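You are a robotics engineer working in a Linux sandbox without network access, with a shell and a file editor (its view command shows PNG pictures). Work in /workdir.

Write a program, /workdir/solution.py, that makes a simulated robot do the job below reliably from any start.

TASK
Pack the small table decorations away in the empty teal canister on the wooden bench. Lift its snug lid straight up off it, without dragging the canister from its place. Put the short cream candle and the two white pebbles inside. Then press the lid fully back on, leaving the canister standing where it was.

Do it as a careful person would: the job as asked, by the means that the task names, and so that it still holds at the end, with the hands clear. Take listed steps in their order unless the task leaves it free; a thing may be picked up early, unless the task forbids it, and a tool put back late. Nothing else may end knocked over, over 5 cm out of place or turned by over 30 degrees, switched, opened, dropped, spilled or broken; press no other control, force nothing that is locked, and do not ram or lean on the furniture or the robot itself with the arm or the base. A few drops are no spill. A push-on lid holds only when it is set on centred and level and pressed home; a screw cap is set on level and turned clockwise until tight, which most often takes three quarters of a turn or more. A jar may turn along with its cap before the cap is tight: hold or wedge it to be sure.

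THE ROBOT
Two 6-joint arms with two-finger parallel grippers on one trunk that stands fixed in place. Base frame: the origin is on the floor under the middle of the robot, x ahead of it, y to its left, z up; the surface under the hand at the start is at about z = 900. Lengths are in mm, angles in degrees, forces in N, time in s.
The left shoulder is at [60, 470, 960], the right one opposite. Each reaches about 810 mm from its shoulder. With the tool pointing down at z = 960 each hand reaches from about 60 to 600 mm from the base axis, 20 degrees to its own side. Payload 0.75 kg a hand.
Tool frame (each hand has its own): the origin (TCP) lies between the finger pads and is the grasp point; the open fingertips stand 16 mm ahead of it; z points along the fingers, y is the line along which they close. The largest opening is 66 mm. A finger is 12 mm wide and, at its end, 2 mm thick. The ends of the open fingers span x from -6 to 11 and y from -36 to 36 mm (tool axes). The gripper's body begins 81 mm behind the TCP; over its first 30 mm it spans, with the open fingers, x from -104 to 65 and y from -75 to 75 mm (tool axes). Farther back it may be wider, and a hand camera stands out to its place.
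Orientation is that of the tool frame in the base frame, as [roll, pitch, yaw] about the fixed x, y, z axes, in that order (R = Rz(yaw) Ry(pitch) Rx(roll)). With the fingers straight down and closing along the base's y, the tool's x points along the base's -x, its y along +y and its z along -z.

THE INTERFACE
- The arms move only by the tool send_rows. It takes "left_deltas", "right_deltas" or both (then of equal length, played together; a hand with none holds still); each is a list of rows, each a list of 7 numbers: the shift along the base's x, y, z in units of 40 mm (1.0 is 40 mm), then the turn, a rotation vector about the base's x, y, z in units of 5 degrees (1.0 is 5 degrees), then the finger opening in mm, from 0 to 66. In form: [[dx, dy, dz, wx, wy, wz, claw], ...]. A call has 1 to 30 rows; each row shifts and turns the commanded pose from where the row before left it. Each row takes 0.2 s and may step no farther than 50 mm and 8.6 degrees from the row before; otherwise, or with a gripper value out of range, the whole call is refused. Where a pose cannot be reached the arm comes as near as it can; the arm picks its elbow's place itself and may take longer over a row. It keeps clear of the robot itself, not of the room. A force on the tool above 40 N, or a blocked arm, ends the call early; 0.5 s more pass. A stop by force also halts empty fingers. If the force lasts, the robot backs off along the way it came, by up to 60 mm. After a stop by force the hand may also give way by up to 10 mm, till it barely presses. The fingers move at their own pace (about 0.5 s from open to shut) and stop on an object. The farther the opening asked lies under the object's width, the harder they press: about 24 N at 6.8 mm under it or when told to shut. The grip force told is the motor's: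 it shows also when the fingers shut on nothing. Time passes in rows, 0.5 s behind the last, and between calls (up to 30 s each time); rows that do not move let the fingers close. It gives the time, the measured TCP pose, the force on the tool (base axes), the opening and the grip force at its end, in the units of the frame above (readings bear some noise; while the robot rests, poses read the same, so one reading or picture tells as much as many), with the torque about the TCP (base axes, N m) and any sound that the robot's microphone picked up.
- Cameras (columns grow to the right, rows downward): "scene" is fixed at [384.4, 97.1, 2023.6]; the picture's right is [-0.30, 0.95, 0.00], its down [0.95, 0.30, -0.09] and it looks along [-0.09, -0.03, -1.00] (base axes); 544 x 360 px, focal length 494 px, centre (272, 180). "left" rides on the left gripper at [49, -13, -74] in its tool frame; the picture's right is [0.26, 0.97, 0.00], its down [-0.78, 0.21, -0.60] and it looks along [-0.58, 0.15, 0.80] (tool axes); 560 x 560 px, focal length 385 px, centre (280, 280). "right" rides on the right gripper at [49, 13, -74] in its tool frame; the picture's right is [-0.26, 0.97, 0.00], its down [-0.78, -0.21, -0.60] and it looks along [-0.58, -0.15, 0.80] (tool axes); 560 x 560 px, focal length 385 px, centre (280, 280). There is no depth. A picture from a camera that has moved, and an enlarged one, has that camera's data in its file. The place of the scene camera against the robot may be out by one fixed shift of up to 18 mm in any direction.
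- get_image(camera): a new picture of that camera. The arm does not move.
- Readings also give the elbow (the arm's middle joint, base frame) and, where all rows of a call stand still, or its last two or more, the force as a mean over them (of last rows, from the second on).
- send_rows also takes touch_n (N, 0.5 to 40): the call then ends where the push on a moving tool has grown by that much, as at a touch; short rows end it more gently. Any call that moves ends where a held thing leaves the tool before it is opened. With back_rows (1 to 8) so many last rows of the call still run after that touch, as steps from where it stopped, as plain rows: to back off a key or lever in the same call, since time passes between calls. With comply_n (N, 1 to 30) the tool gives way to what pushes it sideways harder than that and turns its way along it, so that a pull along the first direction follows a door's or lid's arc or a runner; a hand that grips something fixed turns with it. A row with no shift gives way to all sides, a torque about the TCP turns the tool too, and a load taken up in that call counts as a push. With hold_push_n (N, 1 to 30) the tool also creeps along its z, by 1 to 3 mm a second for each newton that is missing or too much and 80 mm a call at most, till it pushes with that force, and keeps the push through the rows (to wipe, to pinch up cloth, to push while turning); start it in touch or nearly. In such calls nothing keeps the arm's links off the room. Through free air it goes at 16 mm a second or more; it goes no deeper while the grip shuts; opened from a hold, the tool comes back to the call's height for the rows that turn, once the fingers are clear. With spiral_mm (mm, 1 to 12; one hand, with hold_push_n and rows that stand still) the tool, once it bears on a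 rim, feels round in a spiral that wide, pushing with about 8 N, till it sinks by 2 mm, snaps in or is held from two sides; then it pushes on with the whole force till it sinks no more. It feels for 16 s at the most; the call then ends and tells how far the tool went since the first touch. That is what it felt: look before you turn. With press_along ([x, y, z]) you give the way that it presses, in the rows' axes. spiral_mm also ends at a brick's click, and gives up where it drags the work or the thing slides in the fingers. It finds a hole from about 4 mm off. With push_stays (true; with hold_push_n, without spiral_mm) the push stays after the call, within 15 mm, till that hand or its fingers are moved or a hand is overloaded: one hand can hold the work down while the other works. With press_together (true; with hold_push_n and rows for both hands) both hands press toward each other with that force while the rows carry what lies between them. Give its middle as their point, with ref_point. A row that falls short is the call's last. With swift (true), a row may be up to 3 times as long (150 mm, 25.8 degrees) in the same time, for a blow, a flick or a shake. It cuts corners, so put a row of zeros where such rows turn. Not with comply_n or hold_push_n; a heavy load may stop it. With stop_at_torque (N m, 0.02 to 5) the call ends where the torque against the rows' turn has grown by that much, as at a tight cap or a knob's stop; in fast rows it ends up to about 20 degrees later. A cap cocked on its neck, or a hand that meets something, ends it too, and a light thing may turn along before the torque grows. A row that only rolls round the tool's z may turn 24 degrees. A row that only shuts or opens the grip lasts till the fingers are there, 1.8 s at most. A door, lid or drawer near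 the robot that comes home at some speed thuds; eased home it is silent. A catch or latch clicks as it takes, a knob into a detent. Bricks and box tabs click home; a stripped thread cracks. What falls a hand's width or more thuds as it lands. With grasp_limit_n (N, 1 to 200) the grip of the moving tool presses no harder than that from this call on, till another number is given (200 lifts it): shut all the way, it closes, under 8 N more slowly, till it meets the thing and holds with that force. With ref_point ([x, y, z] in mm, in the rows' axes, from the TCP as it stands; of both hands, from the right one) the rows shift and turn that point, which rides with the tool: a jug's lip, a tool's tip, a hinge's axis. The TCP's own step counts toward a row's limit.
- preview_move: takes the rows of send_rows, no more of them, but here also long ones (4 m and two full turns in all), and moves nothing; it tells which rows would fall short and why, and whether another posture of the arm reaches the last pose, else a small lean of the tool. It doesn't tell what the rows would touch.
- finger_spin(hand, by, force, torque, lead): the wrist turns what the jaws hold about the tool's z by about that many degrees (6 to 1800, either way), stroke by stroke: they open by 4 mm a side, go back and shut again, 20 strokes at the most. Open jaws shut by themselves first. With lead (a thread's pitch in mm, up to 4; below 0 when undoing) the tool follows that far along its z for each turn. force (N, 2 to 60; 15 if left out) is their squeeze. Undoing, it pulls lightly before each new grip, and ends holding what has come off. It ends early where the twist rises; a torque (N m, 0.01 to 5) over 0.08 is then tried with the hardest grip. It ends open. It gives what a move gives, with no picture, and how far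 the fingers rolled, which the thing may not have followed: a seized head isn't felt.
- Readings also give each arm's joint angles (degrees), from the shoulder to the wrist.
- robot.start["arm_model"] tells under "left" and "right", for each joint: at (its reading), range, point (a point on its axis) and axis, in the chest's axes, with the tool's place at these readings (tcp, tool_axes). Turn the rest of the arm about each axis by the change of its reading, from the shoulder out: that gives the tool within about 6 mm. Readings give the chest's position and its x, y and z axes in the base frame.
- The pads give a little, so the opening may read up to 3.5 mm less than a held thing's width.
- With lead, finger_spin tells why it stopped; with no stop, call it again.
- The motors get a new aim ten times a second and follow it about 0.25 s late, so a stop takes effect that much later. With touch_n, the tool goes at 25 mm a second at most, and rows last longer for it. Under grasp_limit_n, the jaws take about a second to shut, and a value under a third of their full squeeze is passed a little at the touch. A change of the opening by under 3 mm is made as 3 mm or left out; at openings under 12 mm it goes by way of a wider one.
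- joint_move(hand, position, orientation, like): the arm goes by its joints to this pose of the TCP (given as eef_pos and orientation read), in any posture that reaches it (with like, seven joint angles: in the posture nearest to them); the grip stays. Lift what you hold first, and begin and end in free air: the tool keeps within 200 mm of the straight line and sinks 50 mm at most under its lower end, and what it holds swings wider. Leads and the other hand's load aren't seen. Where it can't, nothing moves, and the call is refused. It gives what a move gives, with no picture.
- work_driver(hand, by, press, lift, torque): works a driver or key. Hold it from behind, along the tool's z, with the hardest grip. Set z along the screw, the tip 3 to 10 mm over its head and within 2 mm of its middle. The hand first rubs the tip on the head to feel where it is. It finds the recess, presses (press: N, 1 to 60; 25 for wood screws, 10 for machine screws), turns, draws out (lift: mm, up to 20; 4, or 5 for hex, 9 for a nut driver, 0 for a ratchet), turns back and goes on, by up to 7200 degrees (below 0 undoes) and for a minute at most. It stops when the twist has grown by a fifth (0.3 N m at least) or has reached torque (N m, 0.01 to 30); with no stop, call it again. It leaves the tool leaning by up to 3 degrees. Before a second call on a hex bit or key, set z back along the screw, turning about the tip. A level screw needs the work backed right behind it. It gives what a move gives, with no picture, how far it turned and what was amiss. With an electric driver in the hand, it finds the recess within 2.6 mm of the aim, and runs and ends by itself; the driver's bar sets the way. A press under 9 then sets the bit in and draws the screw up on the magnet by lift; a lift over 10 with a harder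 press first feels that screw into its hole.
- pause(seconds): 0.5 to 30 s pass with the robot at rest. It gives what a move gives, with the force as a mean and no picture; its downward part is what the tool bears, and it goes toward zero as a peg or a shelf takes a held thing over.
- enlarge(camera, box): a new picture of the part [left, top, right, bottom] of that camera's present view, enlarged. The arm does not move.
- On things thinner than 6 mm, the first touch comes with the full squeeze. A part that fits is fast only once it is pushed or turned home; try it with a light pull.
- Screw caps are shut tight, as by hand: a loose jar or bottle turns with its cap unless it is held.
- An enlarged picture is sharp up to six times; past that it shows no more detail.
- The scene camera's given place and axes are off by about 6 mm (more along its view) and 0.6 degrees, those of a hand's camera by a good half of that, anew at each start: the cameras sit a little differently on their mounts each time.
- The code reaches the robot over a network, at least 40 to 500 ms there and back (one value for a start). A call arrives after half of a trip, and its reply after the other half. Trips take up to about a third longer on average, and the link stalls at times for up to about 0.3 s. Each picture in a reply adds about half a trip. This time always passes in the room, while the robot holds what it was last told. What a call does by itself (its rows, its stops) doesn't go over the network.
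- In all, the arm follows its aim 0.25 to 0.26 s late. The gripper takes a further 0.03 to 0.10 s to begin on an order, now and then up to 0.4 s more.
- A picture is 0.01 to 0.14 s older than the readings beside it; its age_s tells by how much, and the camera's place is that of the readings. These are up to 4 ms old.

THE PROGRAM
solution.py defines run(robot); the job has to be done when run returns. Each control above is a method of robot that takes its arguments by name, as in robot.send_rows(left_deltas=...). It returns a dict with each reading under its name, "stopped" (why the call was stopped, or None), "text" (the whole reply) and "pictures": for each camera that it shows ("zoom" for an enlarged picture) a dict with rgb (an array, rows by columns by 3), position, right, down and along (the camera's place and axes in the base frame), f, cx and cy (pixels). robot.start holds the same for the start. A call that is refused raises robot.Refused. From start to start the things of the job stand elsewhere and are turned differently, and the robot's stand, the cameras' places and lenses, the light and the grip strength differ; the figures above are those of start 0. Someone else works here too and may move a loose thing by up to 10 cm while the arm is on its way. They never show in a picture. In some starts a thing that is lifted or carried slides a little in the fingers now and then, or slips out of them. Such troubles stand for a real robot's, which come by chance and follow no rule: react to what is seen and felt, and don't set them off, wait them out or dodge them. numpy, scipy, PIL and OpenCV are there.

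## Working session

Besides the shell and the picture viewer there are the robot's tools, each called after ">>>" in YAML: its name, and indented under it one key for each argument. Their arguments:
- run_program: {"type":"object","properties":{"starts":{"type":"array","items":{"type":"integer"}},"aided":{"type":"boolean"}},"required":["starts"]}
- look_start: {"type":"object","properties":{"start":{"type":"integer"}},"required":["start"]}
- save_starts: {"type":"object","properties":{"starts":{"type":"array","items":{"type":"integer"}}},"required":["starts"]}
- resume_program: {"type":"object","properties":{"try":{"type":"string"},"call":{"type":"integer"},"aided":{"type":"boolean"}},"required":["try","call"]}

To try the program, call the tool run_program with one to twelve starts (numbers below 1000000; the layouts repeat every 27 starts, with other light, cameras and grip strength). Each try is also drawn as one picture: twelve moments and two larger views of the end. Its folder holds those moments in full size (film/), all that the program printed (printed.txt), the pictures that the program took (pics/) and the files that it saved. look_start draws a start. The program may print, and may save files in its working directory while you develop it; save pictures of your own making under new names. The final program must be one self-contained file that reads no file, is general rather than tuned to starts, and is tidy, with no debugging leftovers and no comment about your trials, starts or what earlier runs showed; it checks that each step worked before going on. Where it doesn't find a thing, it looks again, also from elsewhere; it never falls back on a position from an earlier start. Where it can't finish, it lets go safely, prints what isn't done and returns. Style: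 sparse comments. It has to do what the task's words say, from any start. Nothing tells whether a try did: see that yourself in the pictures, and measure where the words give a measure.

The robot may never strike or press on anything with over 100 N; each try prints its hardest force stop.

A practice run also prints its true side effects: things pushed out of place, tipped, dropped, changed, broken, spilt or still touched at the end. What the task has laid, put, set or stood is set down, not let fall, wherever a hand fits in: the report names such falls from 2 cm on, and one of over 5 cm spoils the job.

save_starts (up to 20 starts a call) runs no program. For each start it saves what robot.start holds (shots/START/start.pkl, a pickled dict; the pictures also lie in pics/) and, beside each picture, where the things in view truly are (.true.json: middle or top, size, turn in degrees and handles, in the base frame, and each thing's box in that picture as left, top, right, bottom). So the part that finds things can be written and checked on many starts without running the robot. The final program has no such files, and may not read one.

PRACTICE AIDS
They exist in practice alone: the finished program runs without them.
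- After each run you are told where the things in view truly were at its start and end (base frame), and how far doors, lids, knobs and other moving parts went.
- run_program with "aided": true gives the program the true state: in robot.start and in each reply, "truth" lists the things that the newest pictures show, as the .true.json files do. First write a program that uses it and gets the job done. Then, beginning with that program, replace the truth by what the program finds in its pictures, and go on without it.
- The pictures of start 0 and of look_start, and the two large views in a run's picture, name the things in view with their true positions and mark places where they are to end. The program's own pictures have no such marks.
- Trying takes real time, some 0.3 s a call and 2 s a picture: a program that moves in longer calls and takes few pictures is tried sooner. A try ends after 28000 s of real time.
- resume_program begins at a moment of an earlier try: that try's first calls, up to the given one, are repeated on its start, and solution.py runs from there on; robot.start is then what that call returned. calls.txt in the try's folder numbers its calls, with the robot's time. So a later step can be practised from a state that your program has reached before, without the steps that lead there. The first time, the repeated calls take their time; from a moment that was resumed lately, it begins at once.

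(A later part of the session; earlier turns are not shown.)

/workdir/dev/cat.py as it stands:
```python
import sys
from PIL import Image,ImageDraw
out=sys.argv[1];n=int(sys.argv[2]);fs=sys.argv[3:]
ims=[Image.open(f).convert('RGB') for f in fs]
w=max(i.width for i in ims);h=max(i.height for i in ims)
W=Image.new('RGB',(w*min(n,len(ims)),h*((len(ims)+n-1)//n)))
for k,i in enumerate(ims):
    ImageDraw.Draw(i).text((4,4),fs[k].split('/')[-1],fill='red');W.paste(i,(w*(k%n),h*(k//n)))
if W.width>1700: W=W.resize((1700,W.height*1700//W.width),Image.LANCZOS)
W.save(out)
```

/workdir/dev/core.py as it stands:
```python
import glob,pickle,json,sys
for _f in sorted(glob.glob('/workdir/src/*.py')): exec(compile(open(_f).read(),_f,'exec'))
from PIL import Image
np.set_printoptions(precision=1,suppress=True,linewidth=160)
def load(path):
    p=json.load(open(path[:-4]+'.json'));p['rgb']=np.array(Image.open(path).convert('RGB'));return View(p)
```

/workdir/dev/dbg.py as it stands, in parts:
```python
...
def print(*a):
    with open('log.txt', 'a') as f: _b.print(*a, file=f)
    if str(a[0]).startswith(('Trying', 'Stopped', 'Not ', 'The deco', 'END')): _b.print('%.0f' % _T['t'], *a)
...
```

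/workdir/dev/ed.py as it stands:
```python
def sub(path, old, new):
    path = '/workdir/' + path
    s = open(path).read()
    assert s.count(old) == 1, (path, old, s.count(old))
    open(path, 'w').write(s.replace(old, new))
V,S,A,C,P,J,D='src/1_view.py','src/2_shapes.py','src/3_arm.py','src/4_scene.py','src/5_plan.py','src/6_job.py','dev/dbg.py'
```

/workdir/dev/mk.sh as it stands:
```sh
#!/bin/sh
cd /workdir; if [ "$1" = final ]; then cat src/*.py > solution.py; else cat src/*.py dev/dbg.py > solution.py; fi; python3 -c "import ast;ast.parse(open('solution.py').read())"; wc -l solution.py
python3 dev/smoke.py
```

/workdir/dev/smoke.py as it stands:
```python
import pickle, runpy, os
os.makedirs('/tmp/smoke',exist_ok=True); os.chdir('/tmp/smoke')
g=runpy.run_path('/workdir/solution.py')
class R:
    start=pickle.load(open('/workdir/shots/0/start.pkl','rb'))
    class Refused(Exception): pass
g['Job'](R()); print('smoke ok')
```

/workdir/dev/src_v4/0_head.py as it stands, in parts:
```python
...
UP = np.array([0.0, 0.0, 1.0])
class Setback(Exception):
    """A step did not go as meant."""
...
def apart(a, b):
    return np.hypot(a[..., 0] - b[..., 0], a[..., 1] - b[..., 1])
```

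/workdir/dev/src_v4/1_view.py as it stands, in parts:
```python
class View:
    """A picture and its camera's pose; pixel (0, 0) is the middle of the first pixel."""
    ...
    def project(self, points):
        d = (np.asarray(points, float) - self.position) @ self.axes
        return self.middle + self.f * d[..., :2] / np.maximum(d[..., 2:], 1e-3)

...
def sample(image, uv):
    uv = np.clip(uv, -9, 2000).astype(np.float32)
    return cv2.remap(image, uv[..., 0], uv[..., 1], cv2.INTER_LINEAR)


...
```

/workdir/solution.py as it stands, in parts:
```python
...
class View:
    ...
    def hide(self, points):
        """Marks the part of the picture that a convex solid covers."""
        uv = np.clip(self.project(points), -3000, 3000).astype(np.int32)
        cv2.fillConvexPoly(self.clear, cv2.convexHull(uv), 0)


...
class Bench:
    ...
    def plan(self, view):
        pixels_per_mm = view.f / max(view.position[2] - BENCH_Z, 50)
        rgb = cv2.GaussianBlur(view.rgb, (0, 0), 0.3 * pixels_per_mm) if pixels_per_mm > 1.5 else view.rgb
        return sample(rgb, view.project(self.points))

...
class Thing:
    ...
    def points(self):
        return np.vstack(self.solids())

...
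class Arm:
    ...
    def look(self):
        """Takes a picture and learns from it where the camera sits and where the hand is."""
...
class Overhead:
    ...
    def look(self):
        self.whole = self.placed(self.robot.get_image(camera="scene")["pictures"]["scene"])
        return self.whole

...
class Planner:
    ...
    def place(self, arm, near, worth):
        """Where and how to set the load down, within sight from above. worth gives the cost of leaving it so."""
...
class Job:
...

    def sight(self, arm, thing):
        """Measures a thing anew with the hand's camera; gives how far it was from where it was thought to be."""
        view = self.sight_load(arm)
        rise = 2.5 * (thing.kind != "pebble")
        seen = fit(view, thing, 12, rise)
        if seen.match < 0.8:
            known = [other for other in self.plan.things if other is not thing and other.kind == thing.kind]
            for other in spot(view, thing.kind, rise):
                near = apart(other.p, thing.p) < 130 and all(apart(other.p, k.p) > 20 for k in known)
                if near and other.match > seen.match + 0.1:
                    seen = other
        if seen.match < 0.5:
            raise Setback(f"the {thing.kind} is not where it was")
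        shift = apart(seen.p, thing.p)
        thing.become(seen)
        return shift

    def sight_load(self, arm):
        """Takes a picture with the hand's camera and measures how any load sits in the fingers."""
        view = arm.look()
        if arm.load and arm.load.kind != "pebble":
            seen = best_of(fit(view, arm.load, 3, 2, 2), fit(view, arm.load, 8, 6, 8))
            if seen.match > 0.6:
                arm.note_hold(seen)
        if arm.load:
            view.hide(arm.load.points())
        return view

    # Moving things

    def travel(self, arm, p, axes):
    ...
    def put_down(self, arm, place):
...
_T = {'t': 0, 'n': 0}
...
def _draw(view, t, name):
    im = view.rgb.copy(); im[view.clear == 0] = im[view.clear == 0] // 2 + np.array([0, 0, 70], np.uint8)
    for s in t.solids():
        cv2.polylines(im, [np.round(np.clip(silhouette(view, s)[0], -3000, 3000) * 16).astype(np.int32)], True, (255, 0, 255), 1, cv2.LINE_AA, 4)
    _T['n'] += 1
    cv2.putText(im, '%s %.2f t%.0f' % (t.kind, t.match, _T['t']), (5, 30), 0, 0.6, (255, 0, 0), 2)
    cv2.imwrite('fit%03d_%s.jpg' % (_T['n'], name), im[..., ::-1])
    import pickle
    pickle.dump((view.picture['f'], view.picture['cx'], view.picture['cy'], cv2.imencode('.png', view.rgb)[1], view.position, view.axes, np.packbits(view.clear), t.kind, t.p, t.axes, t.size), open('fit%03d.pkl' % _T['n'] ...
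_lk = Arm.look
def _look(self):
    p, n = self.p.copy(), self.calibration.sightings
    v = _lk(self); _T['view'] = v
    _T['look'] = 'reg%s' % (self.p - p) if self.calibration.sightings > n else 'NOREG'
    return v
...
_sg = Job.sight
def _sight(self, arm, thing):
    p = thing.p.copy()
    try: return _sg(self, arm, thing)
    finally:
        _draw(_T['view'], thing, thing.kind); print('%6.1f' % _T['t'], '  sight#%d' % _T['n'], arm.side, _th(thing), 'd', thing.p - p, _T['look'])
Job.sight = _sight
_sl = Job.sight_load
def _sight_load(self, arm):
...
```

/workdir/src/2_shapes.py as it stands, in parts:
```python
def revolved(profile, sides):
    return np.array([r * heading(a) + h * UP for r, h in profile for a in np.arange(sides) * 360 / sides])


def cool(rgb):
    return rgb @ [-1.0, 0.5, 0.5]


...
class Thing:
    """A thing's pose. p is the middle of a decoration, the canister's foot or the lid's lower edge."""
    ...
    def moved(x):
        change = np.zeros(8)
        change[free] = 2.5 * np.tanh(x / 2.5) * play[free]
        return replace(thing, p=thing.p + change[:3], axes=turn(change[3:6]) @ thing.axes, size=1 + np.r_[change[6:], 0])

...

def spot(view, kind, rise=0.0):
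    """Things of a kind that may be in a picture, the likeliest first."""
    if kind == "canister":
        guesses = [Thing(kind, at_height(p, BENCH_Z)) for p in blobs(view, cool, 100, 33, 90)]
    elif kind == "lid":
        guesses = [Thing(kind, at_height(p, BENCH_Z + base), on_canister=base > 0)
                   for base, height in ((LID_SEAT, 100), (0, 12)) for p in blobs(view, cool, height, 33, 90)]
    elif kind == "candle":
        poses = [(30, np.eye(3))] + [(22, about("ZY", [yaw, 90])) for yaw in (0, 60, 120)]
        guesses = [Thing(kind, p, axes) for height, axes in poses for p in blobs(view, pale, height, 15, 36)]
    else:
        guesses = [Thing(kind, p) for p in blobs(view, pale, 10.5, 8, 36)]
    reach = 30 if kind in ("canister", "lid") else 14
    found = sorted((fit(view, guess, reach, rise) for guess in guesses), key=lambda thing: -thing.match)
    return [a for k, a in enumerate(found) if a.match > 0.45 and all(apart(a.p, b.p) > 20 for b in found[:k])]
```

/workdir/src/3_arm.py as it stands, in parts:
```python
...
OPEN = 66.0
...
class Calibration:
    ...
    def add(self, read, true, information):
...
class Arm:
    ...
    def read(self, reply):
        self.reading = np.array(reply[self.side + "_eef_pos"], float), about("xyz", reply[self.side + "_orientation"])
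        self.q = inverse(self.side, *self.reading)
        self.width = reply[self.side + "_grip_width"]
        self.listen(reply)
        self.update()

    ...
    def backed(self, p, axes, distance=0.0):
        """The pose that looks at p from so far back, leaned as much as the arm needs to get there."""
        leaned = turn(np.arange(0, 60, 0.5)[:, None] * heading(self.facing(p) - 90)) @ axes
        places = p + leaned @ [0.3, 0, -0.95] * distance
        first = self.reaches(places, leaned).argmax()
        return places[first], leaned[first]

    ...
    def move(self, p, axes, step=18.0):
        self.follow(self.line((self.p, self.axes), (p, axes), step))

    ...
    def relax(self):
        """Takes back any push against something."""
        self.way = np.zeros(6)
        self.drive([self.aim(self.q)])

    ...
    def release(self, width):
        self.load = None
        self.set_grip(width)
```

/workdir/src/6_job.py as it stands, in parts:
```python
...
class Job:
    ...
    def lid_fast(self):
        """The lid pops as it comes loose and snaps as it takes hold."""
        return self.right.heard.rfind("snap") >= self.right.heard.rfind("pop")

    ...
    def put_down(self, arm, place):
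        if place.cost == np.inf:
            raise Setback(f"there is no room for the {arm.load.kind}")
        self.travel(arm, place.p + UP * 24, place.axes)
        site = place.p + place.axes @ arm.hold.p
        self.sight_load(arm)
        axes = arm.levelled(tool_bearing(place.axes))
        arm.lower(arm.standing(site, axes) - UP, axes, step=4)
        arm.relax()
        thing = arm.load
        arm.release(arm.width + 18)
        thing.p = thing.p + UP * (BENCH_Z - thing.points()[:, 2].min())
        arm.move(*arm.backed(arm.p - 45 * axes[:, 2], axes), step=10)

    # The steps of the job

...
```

```bash
cd /workdir; python3 dev/cat.py dev/v.png 4 runs/026_start0/drop003.jpg runs/026_start0/fit004_lid.jpg runs/026_start9/drop003.jpg runs/026_start10/drop003.jpg runs/026_start15/drop003.jpg runs/026_start19/drop003.jpg runs/026_start19/drop008.jpg runs/026_start4/drop008.jpg; grep -h "Trying: drop" runs/026_*/log.txt; cat dev/e16.py
```

```text
Trying: drop at 16.829203610152792 [ 414.4  -57.3 1090.7]
Trying: drop at 34.4875055347113 [ 323.6 -115.  1090.1]
Trying: drop at 86.6979885027057 [ 343.5 -213.  1090. ]
Trying: drop at 51.52164739291211 [ 401.6 -227.4 1091.1]
Trying: drop at 34.39171077061601 [ 397.4 -209.2 1084.4]
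Trying: drop at 86.48606203268969 [ 368.6 -142.2 1089.4]
Trying: drop at 35.75314530462048 [ 357.   -93.6 1087.7]
Trying: drop at 86.45295086445904 [ 485.2 -239.  1090.9]

# experiment: the lid is dropped on its way
SETBACKS = 8
_DROPS = []
_f2 = Arm.follow
def _follow2(self, path):
    job = _T['job']
    if self.load and self.load.kind == 'lid' and _DROPS and len(path) > 6 and job.lid_fast() is False:
        d = [apart(self.carried(*q).p, job.canister.p) for q in path]
        if min(d) < _DROPS[0] < max(d):
            k = int(np.argmin(abs(np.array(d) - _DROPS.pop(0))))
            _f2(self, path[:k + 1])
            print('Trying: drop at', apart(self.load.p, job.canister.p), self.load.p)
            self.release(50)
            self.robot.pause(seconds=2)
            self.move(*self.backed(self.p + UP * 40, self.axes))
            _T['n'] += 1
            v = job.scene.enlarged(job.scene.whole.project(job.canister.p + [0, -60, 60]), 2.5)
            cv2.imwrite('drop%03d.jpg' % _T['n'], self.look().rgb[..., ::-1])
            raise Setback('dropped on purpose')
    _f2(self, path)
Arm.follow = _follow2
_do = Job.do
def _do2(self):
    _T['job'] = self; self.wanted = []
    r = np.random.default_rng()
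    _DROPS.extend(r.permutation([15, 35, 60, 90])[:2])
    _do(self)
Job.do = _do2
```

View /workdir/dev/v.png

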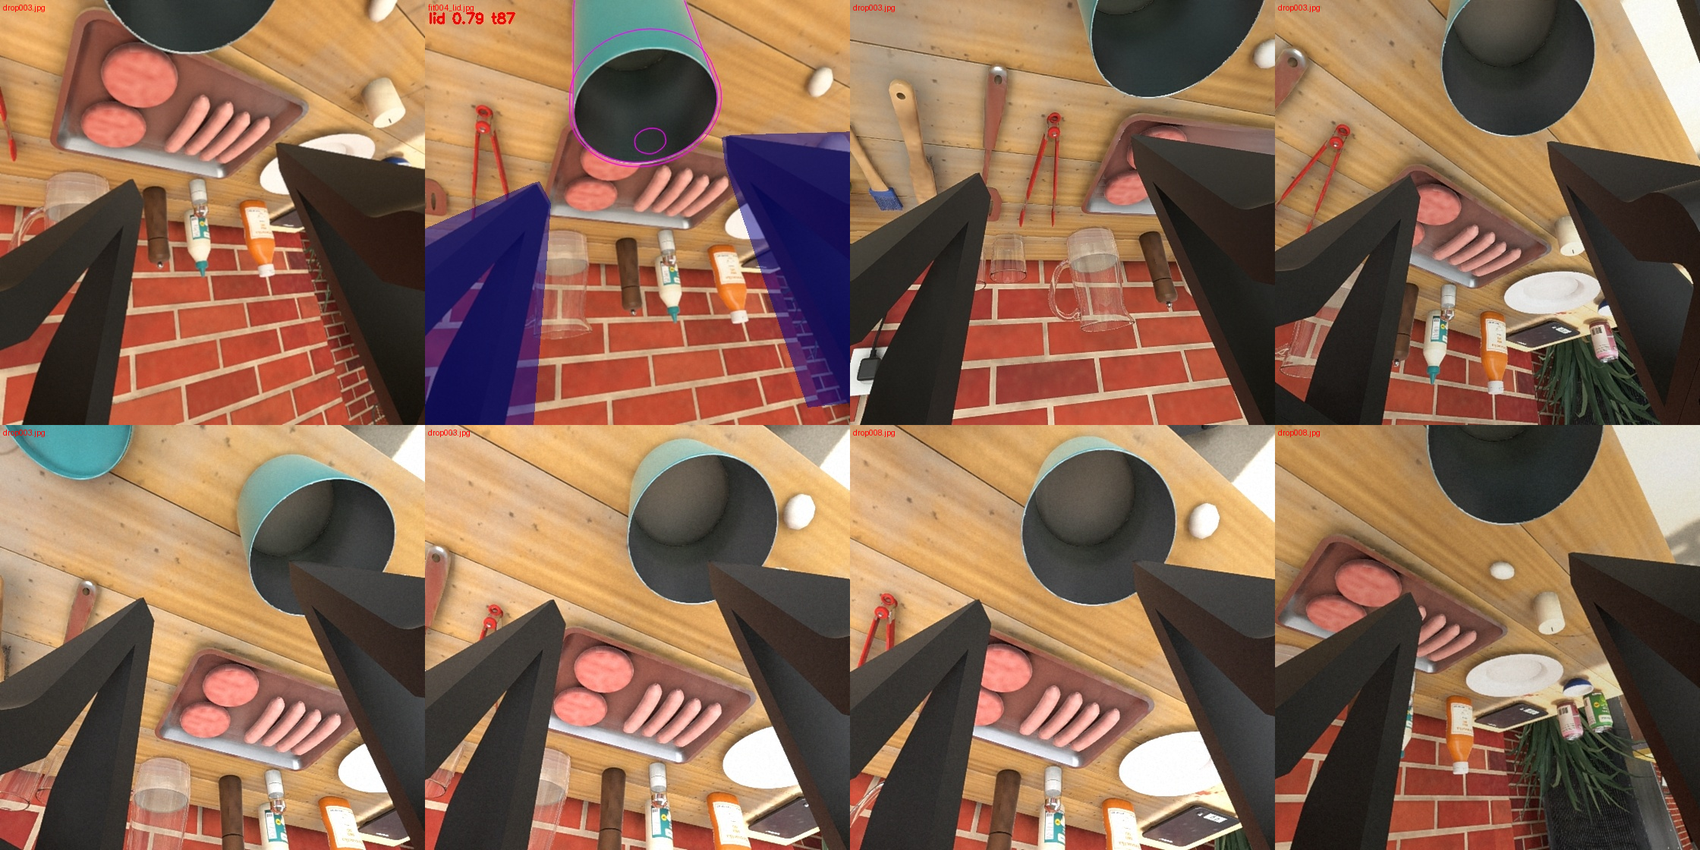

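```bash
cd /workdir; cat > dev/a25.py <<'EOF'
import sys; sys.path.insert(0,'/workdir/dev')
from core import *
import re,os
from multiprocessing import Pool
TOP=revolved([(30,23),(45,20)],16)
def teal(v,t):
    uv=v.project(t.p+TOP@t.axes.T)
    c=cool(sample(v.rgb,uv[None])[0]); ok=sample(v.clear,uv[None])[0]>0
    return np.percentile(c[ok],[50]) if ok.sum() else -99
def one(d):
    log=open(d+'/log.txt').read()
    sh=np.array([float(v) for v in re.search(r'set_height \[(.*?)\]',log).group(1).split()])
    fs=sorted(glob.glob(d+'/pics/*_scene.png')); o=[]
    for f in [fs[2],fs[min(4,len(fs)-1)],fs[-2]]:
        v=load(f); v=v.moved(v.position+sh)
        o.append(' '.join('%s%.2f/%d'%('ON' if t.on_canister else 'b',t.match,teal(v,t)[0]) for t in spot(v,'lid')))
    h=[]
    for f in sorted(glob.glob(d+'/fit*.pkl')):
        F,cx,cy,png,pos,axes,clear,kind,p,a,size=pickle.load(open(f,'rb'))
        if kind!='lid': continue
        v=View(dict(rgb=cv2.imdecode(png,1),f=F,cx=cx,cy=cy),pos,axes); v.clear=np.unpackbits(clear)[:560*560].reshape(560,560)
        h.append(int(np.ravel(teal(v,Thing(kind,p,a)))[0]))
    return d[5:]+' | '+' | '.join(o)+' | hand min %d'%min(h)
with Pool(2) as p:
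    for s in p.imap(one,sys.argv[1:]): print(s)
EOF
python3 dev/a25.py runs/026_start0 runs/026_start4 runs/027_* runs/028_* runs/029_* runs/030_*
```

```text
026_start0 | ON0.97/56 |  |  | hand min 1
026_start4 | ON0.87/65 | b0.88/60 | b0.88/60 | hand min 55
027_start1 | ON1.00/82 | b1.00/77 | b1.00/77 | hand min 61
027_start12 | ON1.00/85 b0.46/85 | b1.00/79 | b1.00/80 | hand min 70
027_start16 | ON0.98/71 | b0.95/67 | b0.95/67 | hand min 60
027_start18 | ON0.95/77 | b0.99/76 | b0.98/76 | hand min 58
027_start3 | ON1.00/74 | b1.00/71 | b1.00/72 | hand min 65
027_start5 | ON0.99/89 | b1.00/85 | b1.00/86 | hand min 70
028_start28 | ON0.85/67 | b0.87/62 | b0.86/64 | hand min 59
028_start30 | ON0.91/73 | b0.98/73 | b0.98/73 | hand min 60
028_start33 | ON0.82/65 | ON0.83/64 | b1.00/61 | hand min 68
028_start35 | ON1.00/81 | b0.99/74 | b0.99/74 | hand min 59
028_start36 | ON0.94/75 | b0.90/72 | b0.88/71 | hand min 60
028_start39 | ON0.99/72 | b1.00/67 | b1.00/67 | hand min 65
029_start1 | ON1.00/82 | b1.00/79 | b1.00/77 | hand min -99
029_start12 | ON1.00/85 b0.49/85 | b1.00/79 | b1.00/80 | hand min -99
029_start16 | ON0.98/71 | b0.96/67 | b0.96/67 | hand min -99
029_start33 | ON0.82/65 | b1.00/61 | b1.00/61 | hand min -99
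029_start4 | ON0.87/65 | b0.95/62 | ON0.91/65 | hand min -99
029_start8 | ON0.97/66 | b0.97/61 | b0.97/61 | hand min -99
030_start29 | ON0.96/68 | b0.98/62 | b1.00/62 | hand min -99
030_start31 | ON1.00/78 | b1.00/74 | b1.00/73 | hand min -99
030_start32 | ON0.91/75 | b0.89/72 | b0.90/72 | hand min -99
030_start34 | ON1.00/73 | b1.00/70 | b1.00/70 | hand min -99
030_start37 | ON0.91/67 | b0.84/64 | b0.85/64 | hand min -99
030_start38 | ON0.80/62 | b0.92/59 | b0.94/59 | hand min -99
030_start40 | ON0.75/66 | b0.95/63 | b0.92/62 | hand min -99
030_start41 | ON1.00/65 | b1.00/59 | b1.00/59 | hand min -99
```

```bash
cd /workdir; python3 - <<'EOF'
import sys; sys.path.insert(0,'/workdir/dev')
from ed import *
sub(J,'''        arm.relax()
        arm.release(OPEN)
        arm.move(*arm.backed(arm.p, axes, 50), step=8)
        if not self.lid_fast():
            raise Setback("the lid did not snap on")
''','''        arm.relax()
        if arm.load and not self.lid_fast():
            arm.move(*arm.backed(arm.p + UP * 45, axes), step=4)
            raise Setback("the lid did not snap on")
        arm.release(OPEN)
        arm.move(*arm.backed(arm.p, axes, 50), step=8)
''')
sub(S,'''def spot(view, kind, rise=0.0):''','''def teal_on_top(view, thing):
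    uv = view.project(thing.p + revolved([(30, 23), (45, 20)], 16))
    return np.percentile(cool(sample(view.rgb, uv[None])), 75) > 25


def spot(view, kind, rise=0.0):''')
sub(S,'''    return [a for k, a in enumerate(found) if a.match > 0.45 and all(apart(a.p, b.p) > 20 for b in found[:k])]''',
'''    found = [thing for thing in found if thing.match > 0.45 and (kind != "lid" or teal_on_top(view, thing))]
    return [a for k, a in enumerate(found) if all(apart(a.p, b.p) > 20 for b in found[:k])]''')
EOF
dev/mk.sh; python3 - <<'EOF'
import ast,re,collections
src=''.join(open(f).read() for f in sorted(__import__('glob').glob('/workdir/src/*.py')))
t=ast.parse(src)
names=collections.Counter(re.findall(r'[A-Za-z_]\w*',src))
defs=set()
for n in ast.walk(t):
    if isinstance(n,(ast.FunctionDef,ast.ClassDef)): defs.add(n.name)
    if isinstance(n,ast.Name) and isinstance(n.ctx,ast.Store): defs.add(n.id)
    if isinstance(n,ast.Attribute) and isinstance(n.ctx,ast.Store): defs.add(n.attr)
    if isinstance(n,ast.arg): defs.add(n.arg)
    if isinstance(n,ast.alias): defs.add(n.asname or n.name)
print([d for d in defs if names[d]<2])
# unused locals
for f in ast.walk(t):
    if isinstance(f,ast.FunctionDef):
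        st={n.id for n in ast.walk(f) if isinstance(n,ast.Name) and isinstance(n.ctx,ast.Store)}|{a.arg for a in f.args.args}
        ld={n.id for n in ast.walk(f) if isinstance(n,ast.Name) and isinstance(n.ctx,ast.Load)}
        if st-ld-{'_','self'}: print(f.name,st-ld)
print(max(map(len,src.splitlines())), sum(len(l)>120 for l in src.splitlines()))
EOF
```

```text
1340 solution.py
smoke ok
['run']
127 9
```

```bash
cd /workdir; cat > dev/e19.py <<'EOF'

# experiment: the first try at putting the lid on aims beside the canister
_pk3 = Job.pick
_OFF = []
def _pick3(self, arm, thing, *a):
    _pk3(self, arm, thing, *a)
    if thing.kind == 'lid' and _OFF and thing.p[2] < 1000:
        off = _OFF.pop()
        print('Trying: canister believed off by', off)
        self.canister.p = self.canister.p + off
Job.pick = _pick3
_do = Job.do
def _do2(self):
    self.wanted = []
    self.right.heard = ''
    lf = self.lid_fast
    self.lid_fast = lambda: lf() and ('pop' in self.right.heard or self.right.load is not None or False)
    k = int(self.scene.whole.position[0] * 10) % 3
    _OFF.append(np.array([[-6, 5, 0], [-20, -30, 0], [0, -125, 0]][k]))
    _do(self)
Job.do = _do2
EOF
cat dev/e19.py >> solution.py
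```

```text
(no output)
```

>>> run_program:
  starts: [2,3,5,7,13]

```text
start 2: the program ran to its end; ended at 153 s after 117 calls; force stops 17, the hardest at 46 N; side effects: canister/cap is still touched; picture: runs/031_start2/film.png
truly, at the start (base frame, mm): canister middle [402.0, -160.0, 967.0], turned -42.0 degrees; candle middle [450.0, 230.0, 934.0], turned 174.0 degrees; pebble middle [492.0, 68.0, 910.0], turned 159.0 degrees; pebble middle [282.0, 169.0, 911.0], turned 126.0 degrees; lid middle [402.0, -160.0, 1043.0], turned -42.0 degrees; ramekin middle [590.0, -550.0, 923.0], turned -90.0 degrees; dip dish middle [580.0, 570.0, 915.0], turned -90.0 degrees; fifth drink can ring pull middle [595.0, 702.0, 1014.0], turned to -0.0 degrees (shut 0.0, open 100.0); drink can middle [590.0, 700.0, 958.0], turned -70.0 degrees; sponge middle [590.0, -680.0, 916.0]; dinner plate middle [650.0, 370.0, 912.0], turned -90.0 degrees
truly, at the end (base frame, mm): canister middle [399.0, -158.0, 967.0], turned -41.0 degrees; candle middle [450.0, 230.0, 934.0], turned 174.0 degrees; pebble middle [492.0, 68.0, 910.0], turned 159.0 degrees; pebble middle [282.0, 169.0, 911.0], turned 126.0 degrees; lid middle [389.0, -144.0, 1058.0], turned -36.0 degrees; beef patty middle [602.0, -45.0, 913.0], turned -90.0 degrees; tongs middle [705.0, -190.0, 915.0], turned 5.0 degrees; turner middle [680.0, -300.0, 910.0], turned -3.0 degrees; meat tray middle [650.0, 40.0, 912.0], turned -88.0 degrees; beef patty middle [702.0, -45.0, 913.0], turned -40.0 degrees; sausage middle [656.0, 52.0, 916.0]; dip dish middle [580.0, 570.0, 915.0], turned -90.0 degrees; sausage middle [650.0, 89.0, 916.0]; fifth drink can ring pull middle [595.0, 702.0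, 1014.0], turned to -0.0 degrees (shut 0.0, open 100.0); sausage middle [656.0, 126.0, 916.0]; drink can middle [590.0, 700.0, 958.0], turned -70.0 degrees
truly, parts that move: fifth drink can ring pull turns from 0 (shut) to 100 (open) degrees: -0 at the start, -0 to -0 on the way, -0 at the end
: stopped in row 6 (right hand): the force on the tool passed its limit at 42 N (the readings are from after the stop); the commanded pose is now the measured one.
134 Trying again: the right arm was stopped: stopped in row 6 (right hand): the force on the tool passed its limit at 41 N (the readings are from after the stop); the commanded pose is now the measured one.
136 Trying again: the right arm was stopped: stopped in row 6 (right hand): the force on the tool passed its limit at 46 N (the readings are from after the stop); the commanded pose is now the measured one.
138 Trying again: the right arm was stopped: stopped in row 7 (right hand): the force on the tool passed its limit at 45 N (the readings are from after the stop); the commanded pose is now the measured one.
140 Trying again: the right arm was stopped: stopped in row 6 (right hand): the force on the tool passed its limit at 40 N (the readings are from after the stop); the commanded pose is now the measured one.
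142 Trying again: the right arm was stopped: stopped in row 6 (right hand): the force on the tool passed its limit at 43 N (the readings are from after the stop); the commanded pose is now the measured one.
144 Trying again: the right arm was stopped: stopped in row 7 (right hand): the force on the tool passed its limit at 42 N (the readings are from after the stop); the commanded pose is now the measured one.
146 Trying again: the right arm was stopped: stopped in row 6 (right hand): the force on the tool passed its limit at 44 N (the readings are from after the stop); the commanded pose is now the measured one.
148 Trying again: the right arm was stopped: stopped in row 6 (right hand): the force on the tool passed its limit at 40 N (the readings are from after the stop); the commanded pose is now the measured one.
149 Trying again: the right arm was stopped: stopped in row 6 (right hand): the force on the tool passed its limit at 45 N (the readings are from after the stop); the commanded pose is now the measured one.
151 Stopped: the right arm was stopped: stopped in row 6 (right hand): the force on the tool passed its limit at 40 N (the readings are from after the stop); the commanded pose is now the measured one.
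153 Stopped: the right arm was stopped: stopped in row 6 (right hand): the force on the tool passed its limit at 41 N (the readings are from after the stop); the commanded pose is now the measured one.
153 Not done: the lid is not pressed back on.
153 END t 153.1 cpu 14

start 3: the program ran to its end; ended at 257 s after 194 calls; force stops 0; side effects: none; picture: runs/031_start3/film.png
truly, at the start (base frame, mm): canister middle [415.0, -9.0, 967.0], turned 157.0 degrees; candle middle [388.0, 309.0, 934.0], turned 169.0 degrees; pebble middle [411.0, 238.0, 910.0], turned -39.0 degrees; pebble middle [420.0, 115.0, 911.0], turned -40.0 degrees; ramekin middle [590.0, -450.0, 923.0], turned -90.0 degrees; sponge middle [590.0, -580.0, 916.0]; dip dish middle [580.0, 670.0, 915.0], turned -90.0 degrees; dinner plate middle [650.0, 470.0, 912.0], turned -90.0 degrees
truly, at the end (base frame, mm): canister middle [415.0, -8.0, 967.0], turned 157.0 degrees; candle middle [388.0, 309.0, 934.0], turned 169.0 degrees; pebble middle [411.0, 238.0, 910.0], turned -39.0 degrees; pebble middle [420.0, 115.0, 911.0], turned -40.0 degrees; ramekin middle [590.0, -450.0, 923.0], turned -90.0 degrees; sponge middle [590.0, -580.0, 916.0]; dip dish middle [580.0, 670.0, 915.0], turned -90.0 degrees; dinner plate middle [650.0, 470.0, 912.0], turned -90.0 degrees
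86 Trying: canister believed off by [-6  5  0]
170 Trying again: the lid does not go over the rim.
257 The decorations are packed and the lid is on.
257 END t 257.0 cpu 27

start 5: the program ran to its end; ended at 217 s after 193 calls; force stops 0; side effects: none; picture: runs/031_start5/film.png
truly, at the start (base frame, mm): canister middle [422.0, -128.0, 967.0], turned 120.0 degrees; candle middle [416.0, 28.0, 934.0], turned 55.0 degrees; pebble middle [487.0, 71.0, 910.0], turned -77.0 degrees; pebble middle [322.0, 98.0, 911.0], turned 160.0 degrees; lid middle [422.0, -128.0, 1043.0], turned 120.0 degrees; dip dish middle [580.0, 570.0, 915.0], turned -90.0 degrees; ramekin middle [590.0, -550.0, 923.0], turned -90.0 degrees; fifth drink can ring pull middle [595.0, 702.0, 1014.0], turned to -0.0 degrees (shut 0.0, open 100.0); drink can middle [590.0, 700.0, 958.0], turned -70.0 degrees; sponge middle [590.0, -680.0, 916.0]; dinner plate middle [650.0, 370.0, 912.0], turned -90.0 degrees
truly, at the end (base frame, mm): canister middle [422.0, -128.0, 967.0], turned 120.0 degrees; candle middle [416.0, 28.0, 934.0], turned 55.0 degrees; pebble middle [487.0, 71.0, 910.0], turned -77.0 degrees; pebble middle [322.0, 98.0, 911.0], turned 160.0 degrees; ramekin middle [590.0, -550.0, 923.0], turned -90.0 degrees; lid middle [422.0, -128.0, 1043.0], turned 122.0 degrees; dip dish middle [580.0, 570.0, 915.0], turned -90.0 degrees; fifth drink can ring pull middle [595.0, 702.0, 1014.0], turned to -0.0 degrees (shut 0.0, open 100.0); sponge middle [590.0, -680.0, 916.0]; drink can middle [590.0, 700.0, 958.0], turned -70.0 degrees; dinner plate middle [650.0, 370.0, 912.0], turned -90.0 degrees
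truly, parts that move: fifth drink can ring pull turns from 0 (shut) to 100 (open) degrees: -0 at the start, -0 to -0 on the way, -0 at the end
72 Trying: canister believed off by [-20 -30   0]
144 Trying again: the lid does not go over the rim.
217 The decorations are packed and the lid is on.
217 END t 216.9 cpu 28

start 7: the program ran to its end; ended at 178 s after 133 calls; force stops 1, the hardest at 40 N; side effects: none; picture: runs/031_start7/film.png
truly, at the start (base frame, mm): canister middle [396.0, -60.0, 967.0], turned -116.0 degrees; candle middle [473.0, 378.0, 934.0], turned -32.0 degrees; pebble middle [512.0, 313.0, 910.0], turned -133.0 degrees; pebble middle [453.0, 155.0, 911.0], turned 66.0 degrees; ramekin middle [640.0, -450.0, 923.0], turned -90.0 degrees; sponge middle [640.0, -580.0, 916.0]; lid middle [396.0, -60.0, 1043.0], turned -116.0 degrees
truly, at the end (base frame, mm): canister middle [397.0, -61.0, 967.0], turned -116.0 degrees; candle middle [473.0, 378.0, 934.0], turned -32.0 degrees; pebble middle [512.0, 313.0, 910.0], turned -133.0 degrees; pebble middle [453.0, 155.0, 911.0], turned 66.0 degrees; ramekin middle [640.0, -450.0, 923.0], turned -90.0 degrees; lid middle [397.0, -61.0, 1043.0], turned -91.0 degrees; sponge middle [640.0, -580.0, 916.0]
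77 Trying: canister believed off by [-20 -30   0]
99 Trying again: the lid did not snap on.
178 The decorations are packed and the lid is on.
178 END t 177.6 cpu 22

start 13: the program ran to its end; ended at 271 s after 203 calls; force stops 0; side effects: none; picture: runs/031_start13/film.png
truly, at the start (base frame, mm): canister middle [430.0, -81.0, 967.0], turned -147.0 degrees; candle middle [499.0, 173.0, 934.0], turned -98.0 degrees; pebble middle [534.0, 88.0, 910.0], turned -162.0 degrees; pebble middle [430.0, 122.0, 911.0], turned -34.0 degrees; ramekin middle [640.0, -500.0, 923.0], turned -90.0 degrees; lid middle [430.0, -81.0, 1043.0], turned -147.0 degrees; dip dish middle [630.0, 620.0, 915.0], turned -90.0 degrees; sponge middle [640.0, -630.0, 916.0]
truly, at the end (base frame, mm): canister middle [430.0, -81.0, 967.0], turned -147.0 degrees; candle middle [499.0, 173.0, 934.0], turned -98.0 degrees; pebble middle [534.0, 88.0, 910.0], turned -162.0 degrees; pebble middle [430.0, 122.0, 911.0], turned -34.0 degrees; ramekin middle [640.0, -500.0, 923.0], turned -90.0 degrees; lid middle [430.0, -81.0, 1043.0], turned -159.0 degrees; sponge middle [640.0, -630.0, 916.0]
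84 Trying: canister believed off by [-6  5  0]
176 Trying again: the lid does not go over the rim.
271 The decorations are packed and the lid is on.
271 END t 271.0 cpu 31
```

```bash
cd /workdir; grep -A45 "believed" runs/031_start2/log.txt | grep -v "^Trying again\|!!" | cut -c1-210; awk '$1>105 && $1<130' runs/031_start2/trace.txt | cut -c1-130
```

```text
Trying: canister believed off by [   0 -125    0]
  90.1   held#8 lid [ 412.2 -280.3 1062.1] m0.90 dhold [-0.9 -0.3 -0.2] tilt [ 0.3 -0.3  0. ]  reg[0.4 0.1 0.1]
  99.2    lower to [ 412.1 -278.4 1074.8] off [ 0.1 -0.5 -0.2] 1097.4 1095.5 1091.4 1090.2 1086.8 1083.2 1079.6 1074.6
 100.0    push 2 moved [-0.9 -0.6 -5.4] lid z 1024.5123117368382
 100.8    push 4 moved [-1.  -0.8 -8.9] lid z 1021.0980431772143
 101.6    push 6 moved [ -0.7  -0.7 -13. ] lid z 1016.9894084577592
 102.6    push 8 moved [ -1.4  -1.1 -18. ] lid z 1012.0843363359721
 103.5    push 10 moved [ -0.9  -0.4 -18.7] lid z 1011.3698725449157
 104.3    push 12 moved [ -0.9  -0.1 -21.8] lid z 1008.2802777419486
 105.2    push 14 moved [ -1.8   0.1 -25.1] lid z 1005.0976356965326
 106.0    push 16 moved [ -2.6  -0.4 -28.4] lid z 1001.8005792706476
 106.8    push 18 moved [ -2.2  -0.7 -32.8] lid z 997.4532933921342
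 107.7    push 20 moved [ -1.9  -0.6 -34.7] lid z 995.577410170027
 108.5    push 22 moved [ -2.6  -0.9 -37.8] lid z 992.5136911769416
 109.5    push 24 moved [ -3.7  -1.5 -41.8] lid z 988.6529044868998
 110.3    push 26 moved [ -3.9  -1.7 -43.4] lid z 987.0928451401522
 111.2    push 28 moved [ -4.4  -2.1 -48.7] lid z 981.938005097159
 115.1 place c3.6 p[ 387.2 -141.   944.7] swing20 lean-0
 121.8    >> [] stopped in row 18 (right hand): the force on the tool passed its limit at 45 N (the readings are from after the stop); the commanded pose is now the measured one p [ 385.  -143.2 1082.9] w 18.6
 121.8 place c0.0 p[ 389.1 -140.4  944.7] swing-0 lean-0
 124.5    >> [] stopped in row 10 (right hand): the force on the tool passed its limit at 40 N (the readings are from after the stop); the commanded pose is now the measured one p [ 387.6 -141.5 1083.5] w 18.6
 124.5 place c0.0 p[ 390.  -138.7  944.7] swing-0 lean-0
 126.4    >> [] stopped in row 6 (right hand): the force on the tool passed its limit at 40 N (the readings are from after the stop); the commanded pose is now the measured one p [ 388.3 -141.1 1083.2] w 18.6
 126.4 place c0.0 p[ 391.1 -138.7  944.7] swing-0 lean-0
 128.2    >> [] stopped in row 6 (right hand): the force on the tool passed its limit at 44 N (the readings are from after the stop); the commanded pose is now the measured one p [ 388.6 -141.3 1083.5] w 18.6
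 128.2 place c0.0 p[ 391.5 -138.5  944.7] swing-0 lean-0
 130.3    >> [] stopped in row 7 (right hand): the force on the tool passed its limit at 45 N (the readings are from after the stop); the commanded pose is now the measured one p [ 390.4 -140.2 1083.8] w 18.6
 130.3 place c0.0 p[ 393.  -137.9  944.7] swing-0 lean-0
 132.2    >> [] stopped in row 6 (right hand): the force on the tool passed its limit at 42 N (the readings are from after the stop); the commanded pose is now the measured one p [ 390.9 -140.1 1084. ] w 18.6
 132.2 place c0.0 p[ 393.2 -137.5  944.7] swing-0 lean-0
 134.0    >> [] stopped in row 6 (right hand): the force on the tool passed its limit at 41 N (the readings are from after the stop); the commanded pose is now the measured one p [ 391.1 -139.8 1083.6] w 18.6
 134.0 place c0.0 p[ 393.7 -137.1  944.7] swing-0 lean-0
 135.8    >> [] stopped in row 6 (right hand): the force on the tool passed its limit at 46 N (the readings are from after the stop); the commanded pose is now the measured one p [ 391.4 -139.7 1083.7] w 18.9
 135.8 place c0.0 p[ 394.4 -136.9  944.7] swing-0 lean-0
 137.9    >> [] stopped in row 7 (right hand): the force on the tool passed its limit at 45 N (the readings are from after the stop); the commanded pose is now the measured one p [ 392.6 -139.  1084.1] w 18.9
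 137.9 place c0.0 p[ 395.2 -136.4  944.7] swing-0 lean-0
 105.2 r p[ 410.4 -278.8 1049.6] F[2.6 2.7 6.6] w18.4 lean4.3 way[0 1 1 0 0 0] bias[-0.2  0.  -0.   0.3  0.2 -0.2] 
 106.0 r p[ 409.6 -279.3 1046.3] F[2.3 1.4 4.5] w18.4 lean4.8 way[0 1 1 0 0 0] bias[-0.2  0.  -0.   0.3  0.2 -0.2] 
 106.8 r p[ 410.  -279.6 1041.8] F[-2.6 -3.7  0.4] w18.4 lean5.6 way[0 1 1 0 0 0] bias[-0.2  0.  -0.   0.3  0.2 -0.2] 
 107.7 r p[ 410.3 -279.5 1039.9] F[2.7 0.5 5.4] w18.4 lean5.9 way[0 1 1 0 0 0] bias[-0.2  0.  -0.   0.3  0.2 -0.2] 
 108.5 r p[ 409.6 -279.8 1036.8] F[1.4 0.9 3.7] w18.4 lean6.4 way[0 1 1 0 0 0] bias[-0.2  0.  -0.   0.3  0.2 -0.2] 
 109.5 r p[ 408.5 -280.4 1032.9] F[-2.4 -0.8  1.4] w18.4 lean7.1 way[0 1 1 0 0 0] bias[-0.2  0.  -0.   0.3  0.2 -0.2] 
 110.3 r p[ 408.3 -280.6 1031.3] F[3.  2.9 6.5] w18.4 lean7.4 way[0 1 1 0 0 0] bias[-0.2  0.  -0.   0.3  0.2 -0.2] 
 111.2 r p[ 407.8 -281.  1026. ] F[-5.2 -2.8 -1.4] w18.4 lean8.6 way[0 1 1 0 0 0] bias[-0.2  0.  -0.   0.3  0.2 -0.2] 
 112.0 r p[ 407.6 -280.9 1026. ] F[-5.7 -3.1 -4.7] w18.4 lean8.6 way[0 0 0 0 0 0] bias[-0.2  0.  -0.   0.3  0.2 -0.2] 
 115.1 r p[ 408.  -281.  1068.7] F[-1.  -0.9 -7.9] w18.4 lean0.9 way[ 0 -1 -1  0 -1  0] bias[-0.2  0.  -0.   0.3  0.2 -0.2] 
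 116.4 r p[ 407.8 -281.3 1087.1] F[-13.6  -8.9 -10.8] w18.4 lean1.0 way[ 0  1 -1  0  1  0] bias[-0.1 -0.2  0.1  0.2 -0.  -0.2] 
 117.7 r p[ 406.1 -281.9 1107.4] F[-14.8  -8.  -13.1] w18.4 lean1.2 way[ 0  1 -1  0  1  0] bias[-0.1 -0.2 -0.1  0.3  0.1 -0.2] 
 121.8 r p[ 385.  -143.2 1082.9] F[-13.6 -13.1 -11.6] w18.6 lean5.8 way[ 1  1  1 -1 -1  1] bias[-0.1 -0.1 -0.3  0.2 -0.  -0.2] 
 124.5 r p[ 387.6 -141.5 1083.5] F[-11.8 -11.6  -9.8] w18.6 lean4.4 way[-1  1  1  1 -1  1] bias[0. 0. 0. 0. 0. 0.] 
 126.4 r p[ 388.3 -141.1 1083.2] F[-14.8 -14.5 -12.2] w18.6 lean4.4 way[ 1  1  1 -1 -1  0] bias[0. 0. 0. 0. 0. 0.] 
 128.2 r p[ 388.6 -141.3 1083.5] F[-14.4 -14.5 -12.2] w18.6 lean4.7 way[-1  1  1  1 -1  0] bias[0. 0. 0. 0. 0. 0.] 
```

View /workdir/runs/031_start2/film.png

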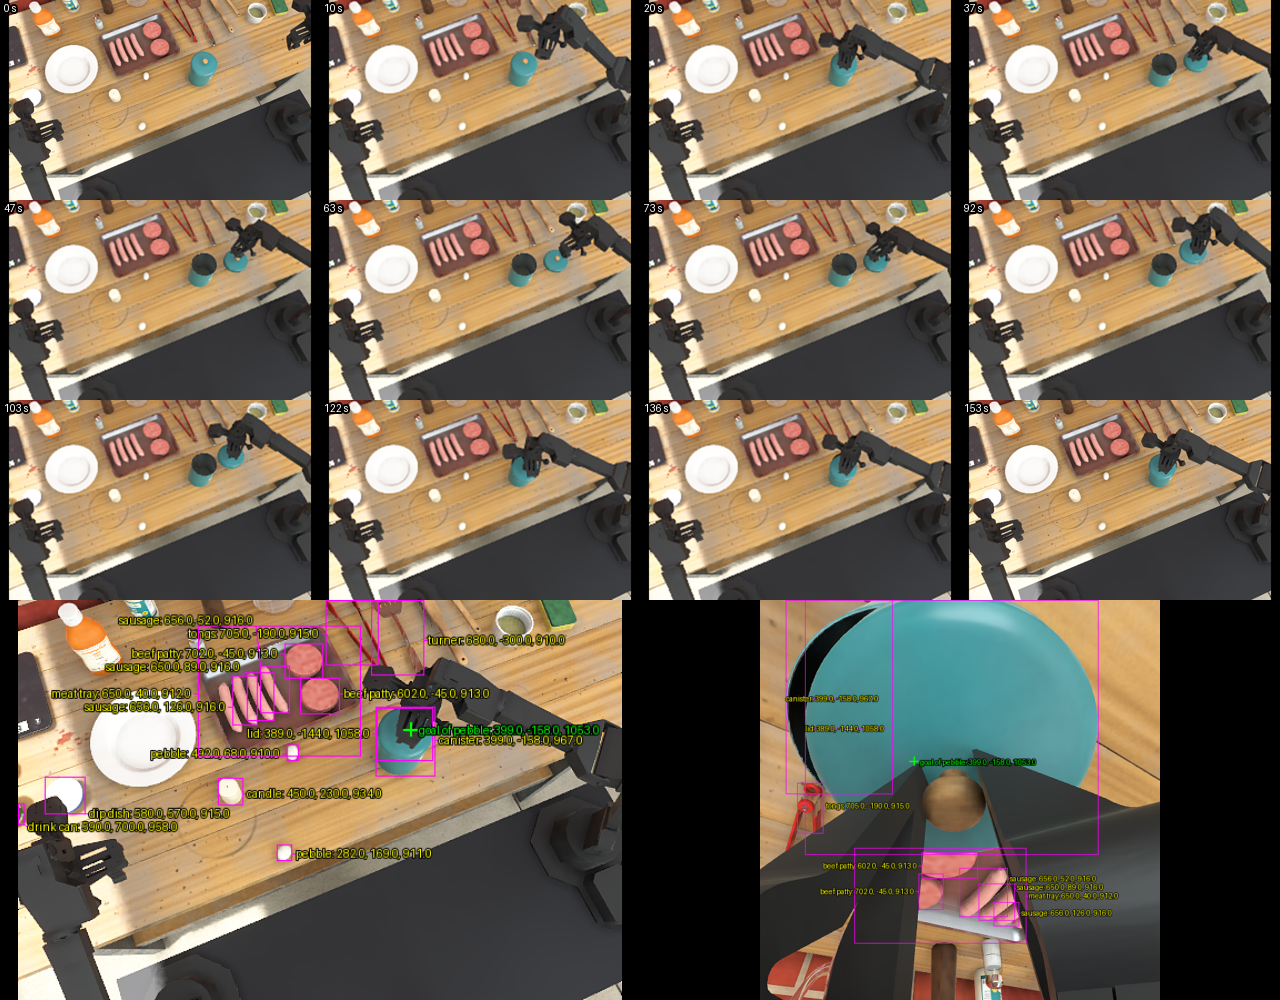

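```bash
cd /workdir; python3 - <<'EOF'
import sys,re; sys.path.insert(0,'/workdir/dev')
from ed import *
sub(J,'''    def sight(self, arm, thing):
        """Measures a thing anew with the hand's camera; gives how far it was from where it was thought to be."""
        view = self.sight_load(arm)
''','''    def sight(self, view, thing):
        """Measures a thing anew; gives how far it was from where it was thought to be."""
''')
s=open('/workdir/'+J).read()
s=s.replace('sight_load(','look(')
s=re.sub(r'self\.sight\(arm, ','self.sight(self.look(arm), ',s)
open('/workdir/'+J,'w').write(s)
sub(J,'''            if arm.load:
                self.put_down(arm, self.plan.place(arm, arm.load.p,''','''            if arm.load:
                view = self.scene.look()
                view.hide(arm.load.points())
                with suppress(Setback):
                    self.sight(view, self.canister)
                self.put_down(arm, self.plan.place(arm, arm.load.p,''')
sub(D,'''def _sight(self, arm, thing):
    p = thing.p.copy()
    try: return _sg(self, arm, thing)''','''def _sight(self, view, thing):
    p = thing.p.copy()
    try: return _sg(self, view, thing)''')
sub(D,"_draw(_T['view'], thing, thing.kind); print('%6.1f' % _T['t'], '  sight#%d' % _T['n'], arm.side,","_draw(view, thing, thing.kind); print('%6.1f' % _T['t'], '  sight#%d' % _T['n'], _T['side'],")
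sub(D,"v = _lk(self); _T['view'] = v","v = _lk(self); _T['view'] = v; _T['side'] = self.side")
sub(D,"np.packbits(view.clear)","np.packbits(view.clear)")
s=open('/workdir/'+D).read().replace('Job.sight_load','Job.look'); open('/workdir/'+D,'w').write(s)
EOF
dev/mk.sh; cat dev/e19.py >> solution.py; sed -i 's/k = int(self.scene.whole.position\[0\] \* 10) % 3/k = 2/' solution.py
```

```text
1343 solution.py
smoke ok
```

>>> run_program:
  starts: [2,6]

```text
start 2: the program ran to its end; ended at 184 s after 149 calls; force stops 0; side effects: none; picture: runs/032_start2/film.png
truly, at the start (base frame, mm): canister middle [402.0, -160.0, 967.0], turned -42.0 degrees; candle middle [450.0, 230.0, 934.0], turned 174.0 degrees; pebble middle [492.0, 68.0, 910.0], turned 159.0 degrees; pebble middle [282.0, 169.0, 911.0], turned 126.0 degrees; lid middle [402.0, -160.0, 1043.0], turned -42.0 degrees; ramekin middle [590.0, -550.0, 923.0], turned -90.0 degrees; dip dish middle [580.0, 570.0, 915.0], turned -90.0 degrees; fifth drink can ring pull middle [595.0, 702.0, 1014.0], turned to -0.0 degrees (shut 0.0, open 100.0); drink can middle [590.0, 700.0, 958.0], turned -70.0 degrees; sponge middle [590.0, -680.0, 916.0]; dinner plate middle [650.0, 370.0, 912.0], turned -90.0 degrees
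truly, at the end (base frame, mm): canister middle [402.0, -160.0, 967.0], turned -42.0 degrees; candle middle [450.0, 230.0, 934.0], turned 174.0 degrees; pebble middle [492.0, 68.0, 910.0], turned 159.0 degrees; pebble middle [282.0, 169.0, 911.0], turned 126.0 degrees; lid middle [402.0, -161.0, 1042.0], turned -30.0 degrees; ramekin middle [590.0, -550.0, 923.0], turned -90.0 degrees; dip dish middle [580.0, 570.0, 915.0], turned -90.0 degrees; fifth drink can ring pull middle [595.0, 702.0, 1014.0], turned to -0.0 degrees (shut 0.0, open 100.0); drink can middle [590.0, 700.0, 958.0], turned -70.0 degrees; sponge middle [590.0, -680.0, 916.0]; dinner plate middle [650.0, 370.0, 912.0], turned -90.0 degrees
truly, parts that move: fifth drink can ring pull turns from 0 (shut) to 100 (open) degrees: -0 at the start, -0 to -0 on the way, -0 at the end
74 Trying: canister believed off by [   0 -125    0]
110 Trying again: the lid did not snap on.
184 The decorations are packed and the lid is on.
184 END t 184.1 cpu 21

start 6: the program ran to its end; ended at 209 s after 147 calls; force stops 0; side effects: none; picture: runs/032_start6/film.png
truly, at the start (base frame, mm): canister middle [362.0, -14.0, 967.0], turned 95.0 degrees; candle middle [433.0, 89.0, 934.0], turned -21.0 degrees; pebble middle [350.0, 101.0, 910.0], turned -129.0 degrees; pebble middle [271.0, 121.0, 911.0], turned 65.0 degrees; ramekin middle [590.0, -500.0, 923.0], turned -90.0 degrees; dip dish middle [580.0, 620.0, 915.0], turned -90.0 degrees; sponge middle [590.0, -630.0, 916.0]; fifth drink can ring pull middle [595.0, 752.0, 1014.0], turned to -0.0 degrees (shut 0.0, open 100.0); dinner plate middle [650.0, 420.0, 912.0], turned -90.0 degrees; drink can middle [590.0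, 750.0, 958.0], turned -70.0 degrees
truly, at the end (base frame, mm): canister middle [362.0, -14.0, 967.0], turned 95.0 degrees; candle middle [433.0, 89.0, 934.0], turned -21.0 degrees; pebble middle [350.0, 101.0, 910.0], turned -129.0 degrees; pebble middle [271.0, 121.0, 911.0], turned 65.0 degrees; ramekin middle [590.0, -500.0, 923.0], turned -90.0 degrees; dip dish middle [580.0, 620.0, 915.0], turned -90.0 degrees; sponge middle [590.0, -630.0, 916.0]; fifth drink can ring pull middle [595.0, 752.0, 1014.0], turned to -0.0 degrees (shut 0.0, open 100.0); dinner plate middle [650.0, 420.0, 912.0], turned -90.0 degrees; drink can middle [590.0, 750.0, 958.0], turned -70.0 degrees
truly, parts that move: fifth drink can ring pull turns from 0 (shut) to 100 (open) degrees: -0 at the start, -0 to -0 on the way, -0 at the end
84 Trying: canister believed off by [   0 -125    0]
122 Trying again: the lid did not snap on.
208 The decorations are packed and the lid is on.
208 END t 208.5 cpu 21
```

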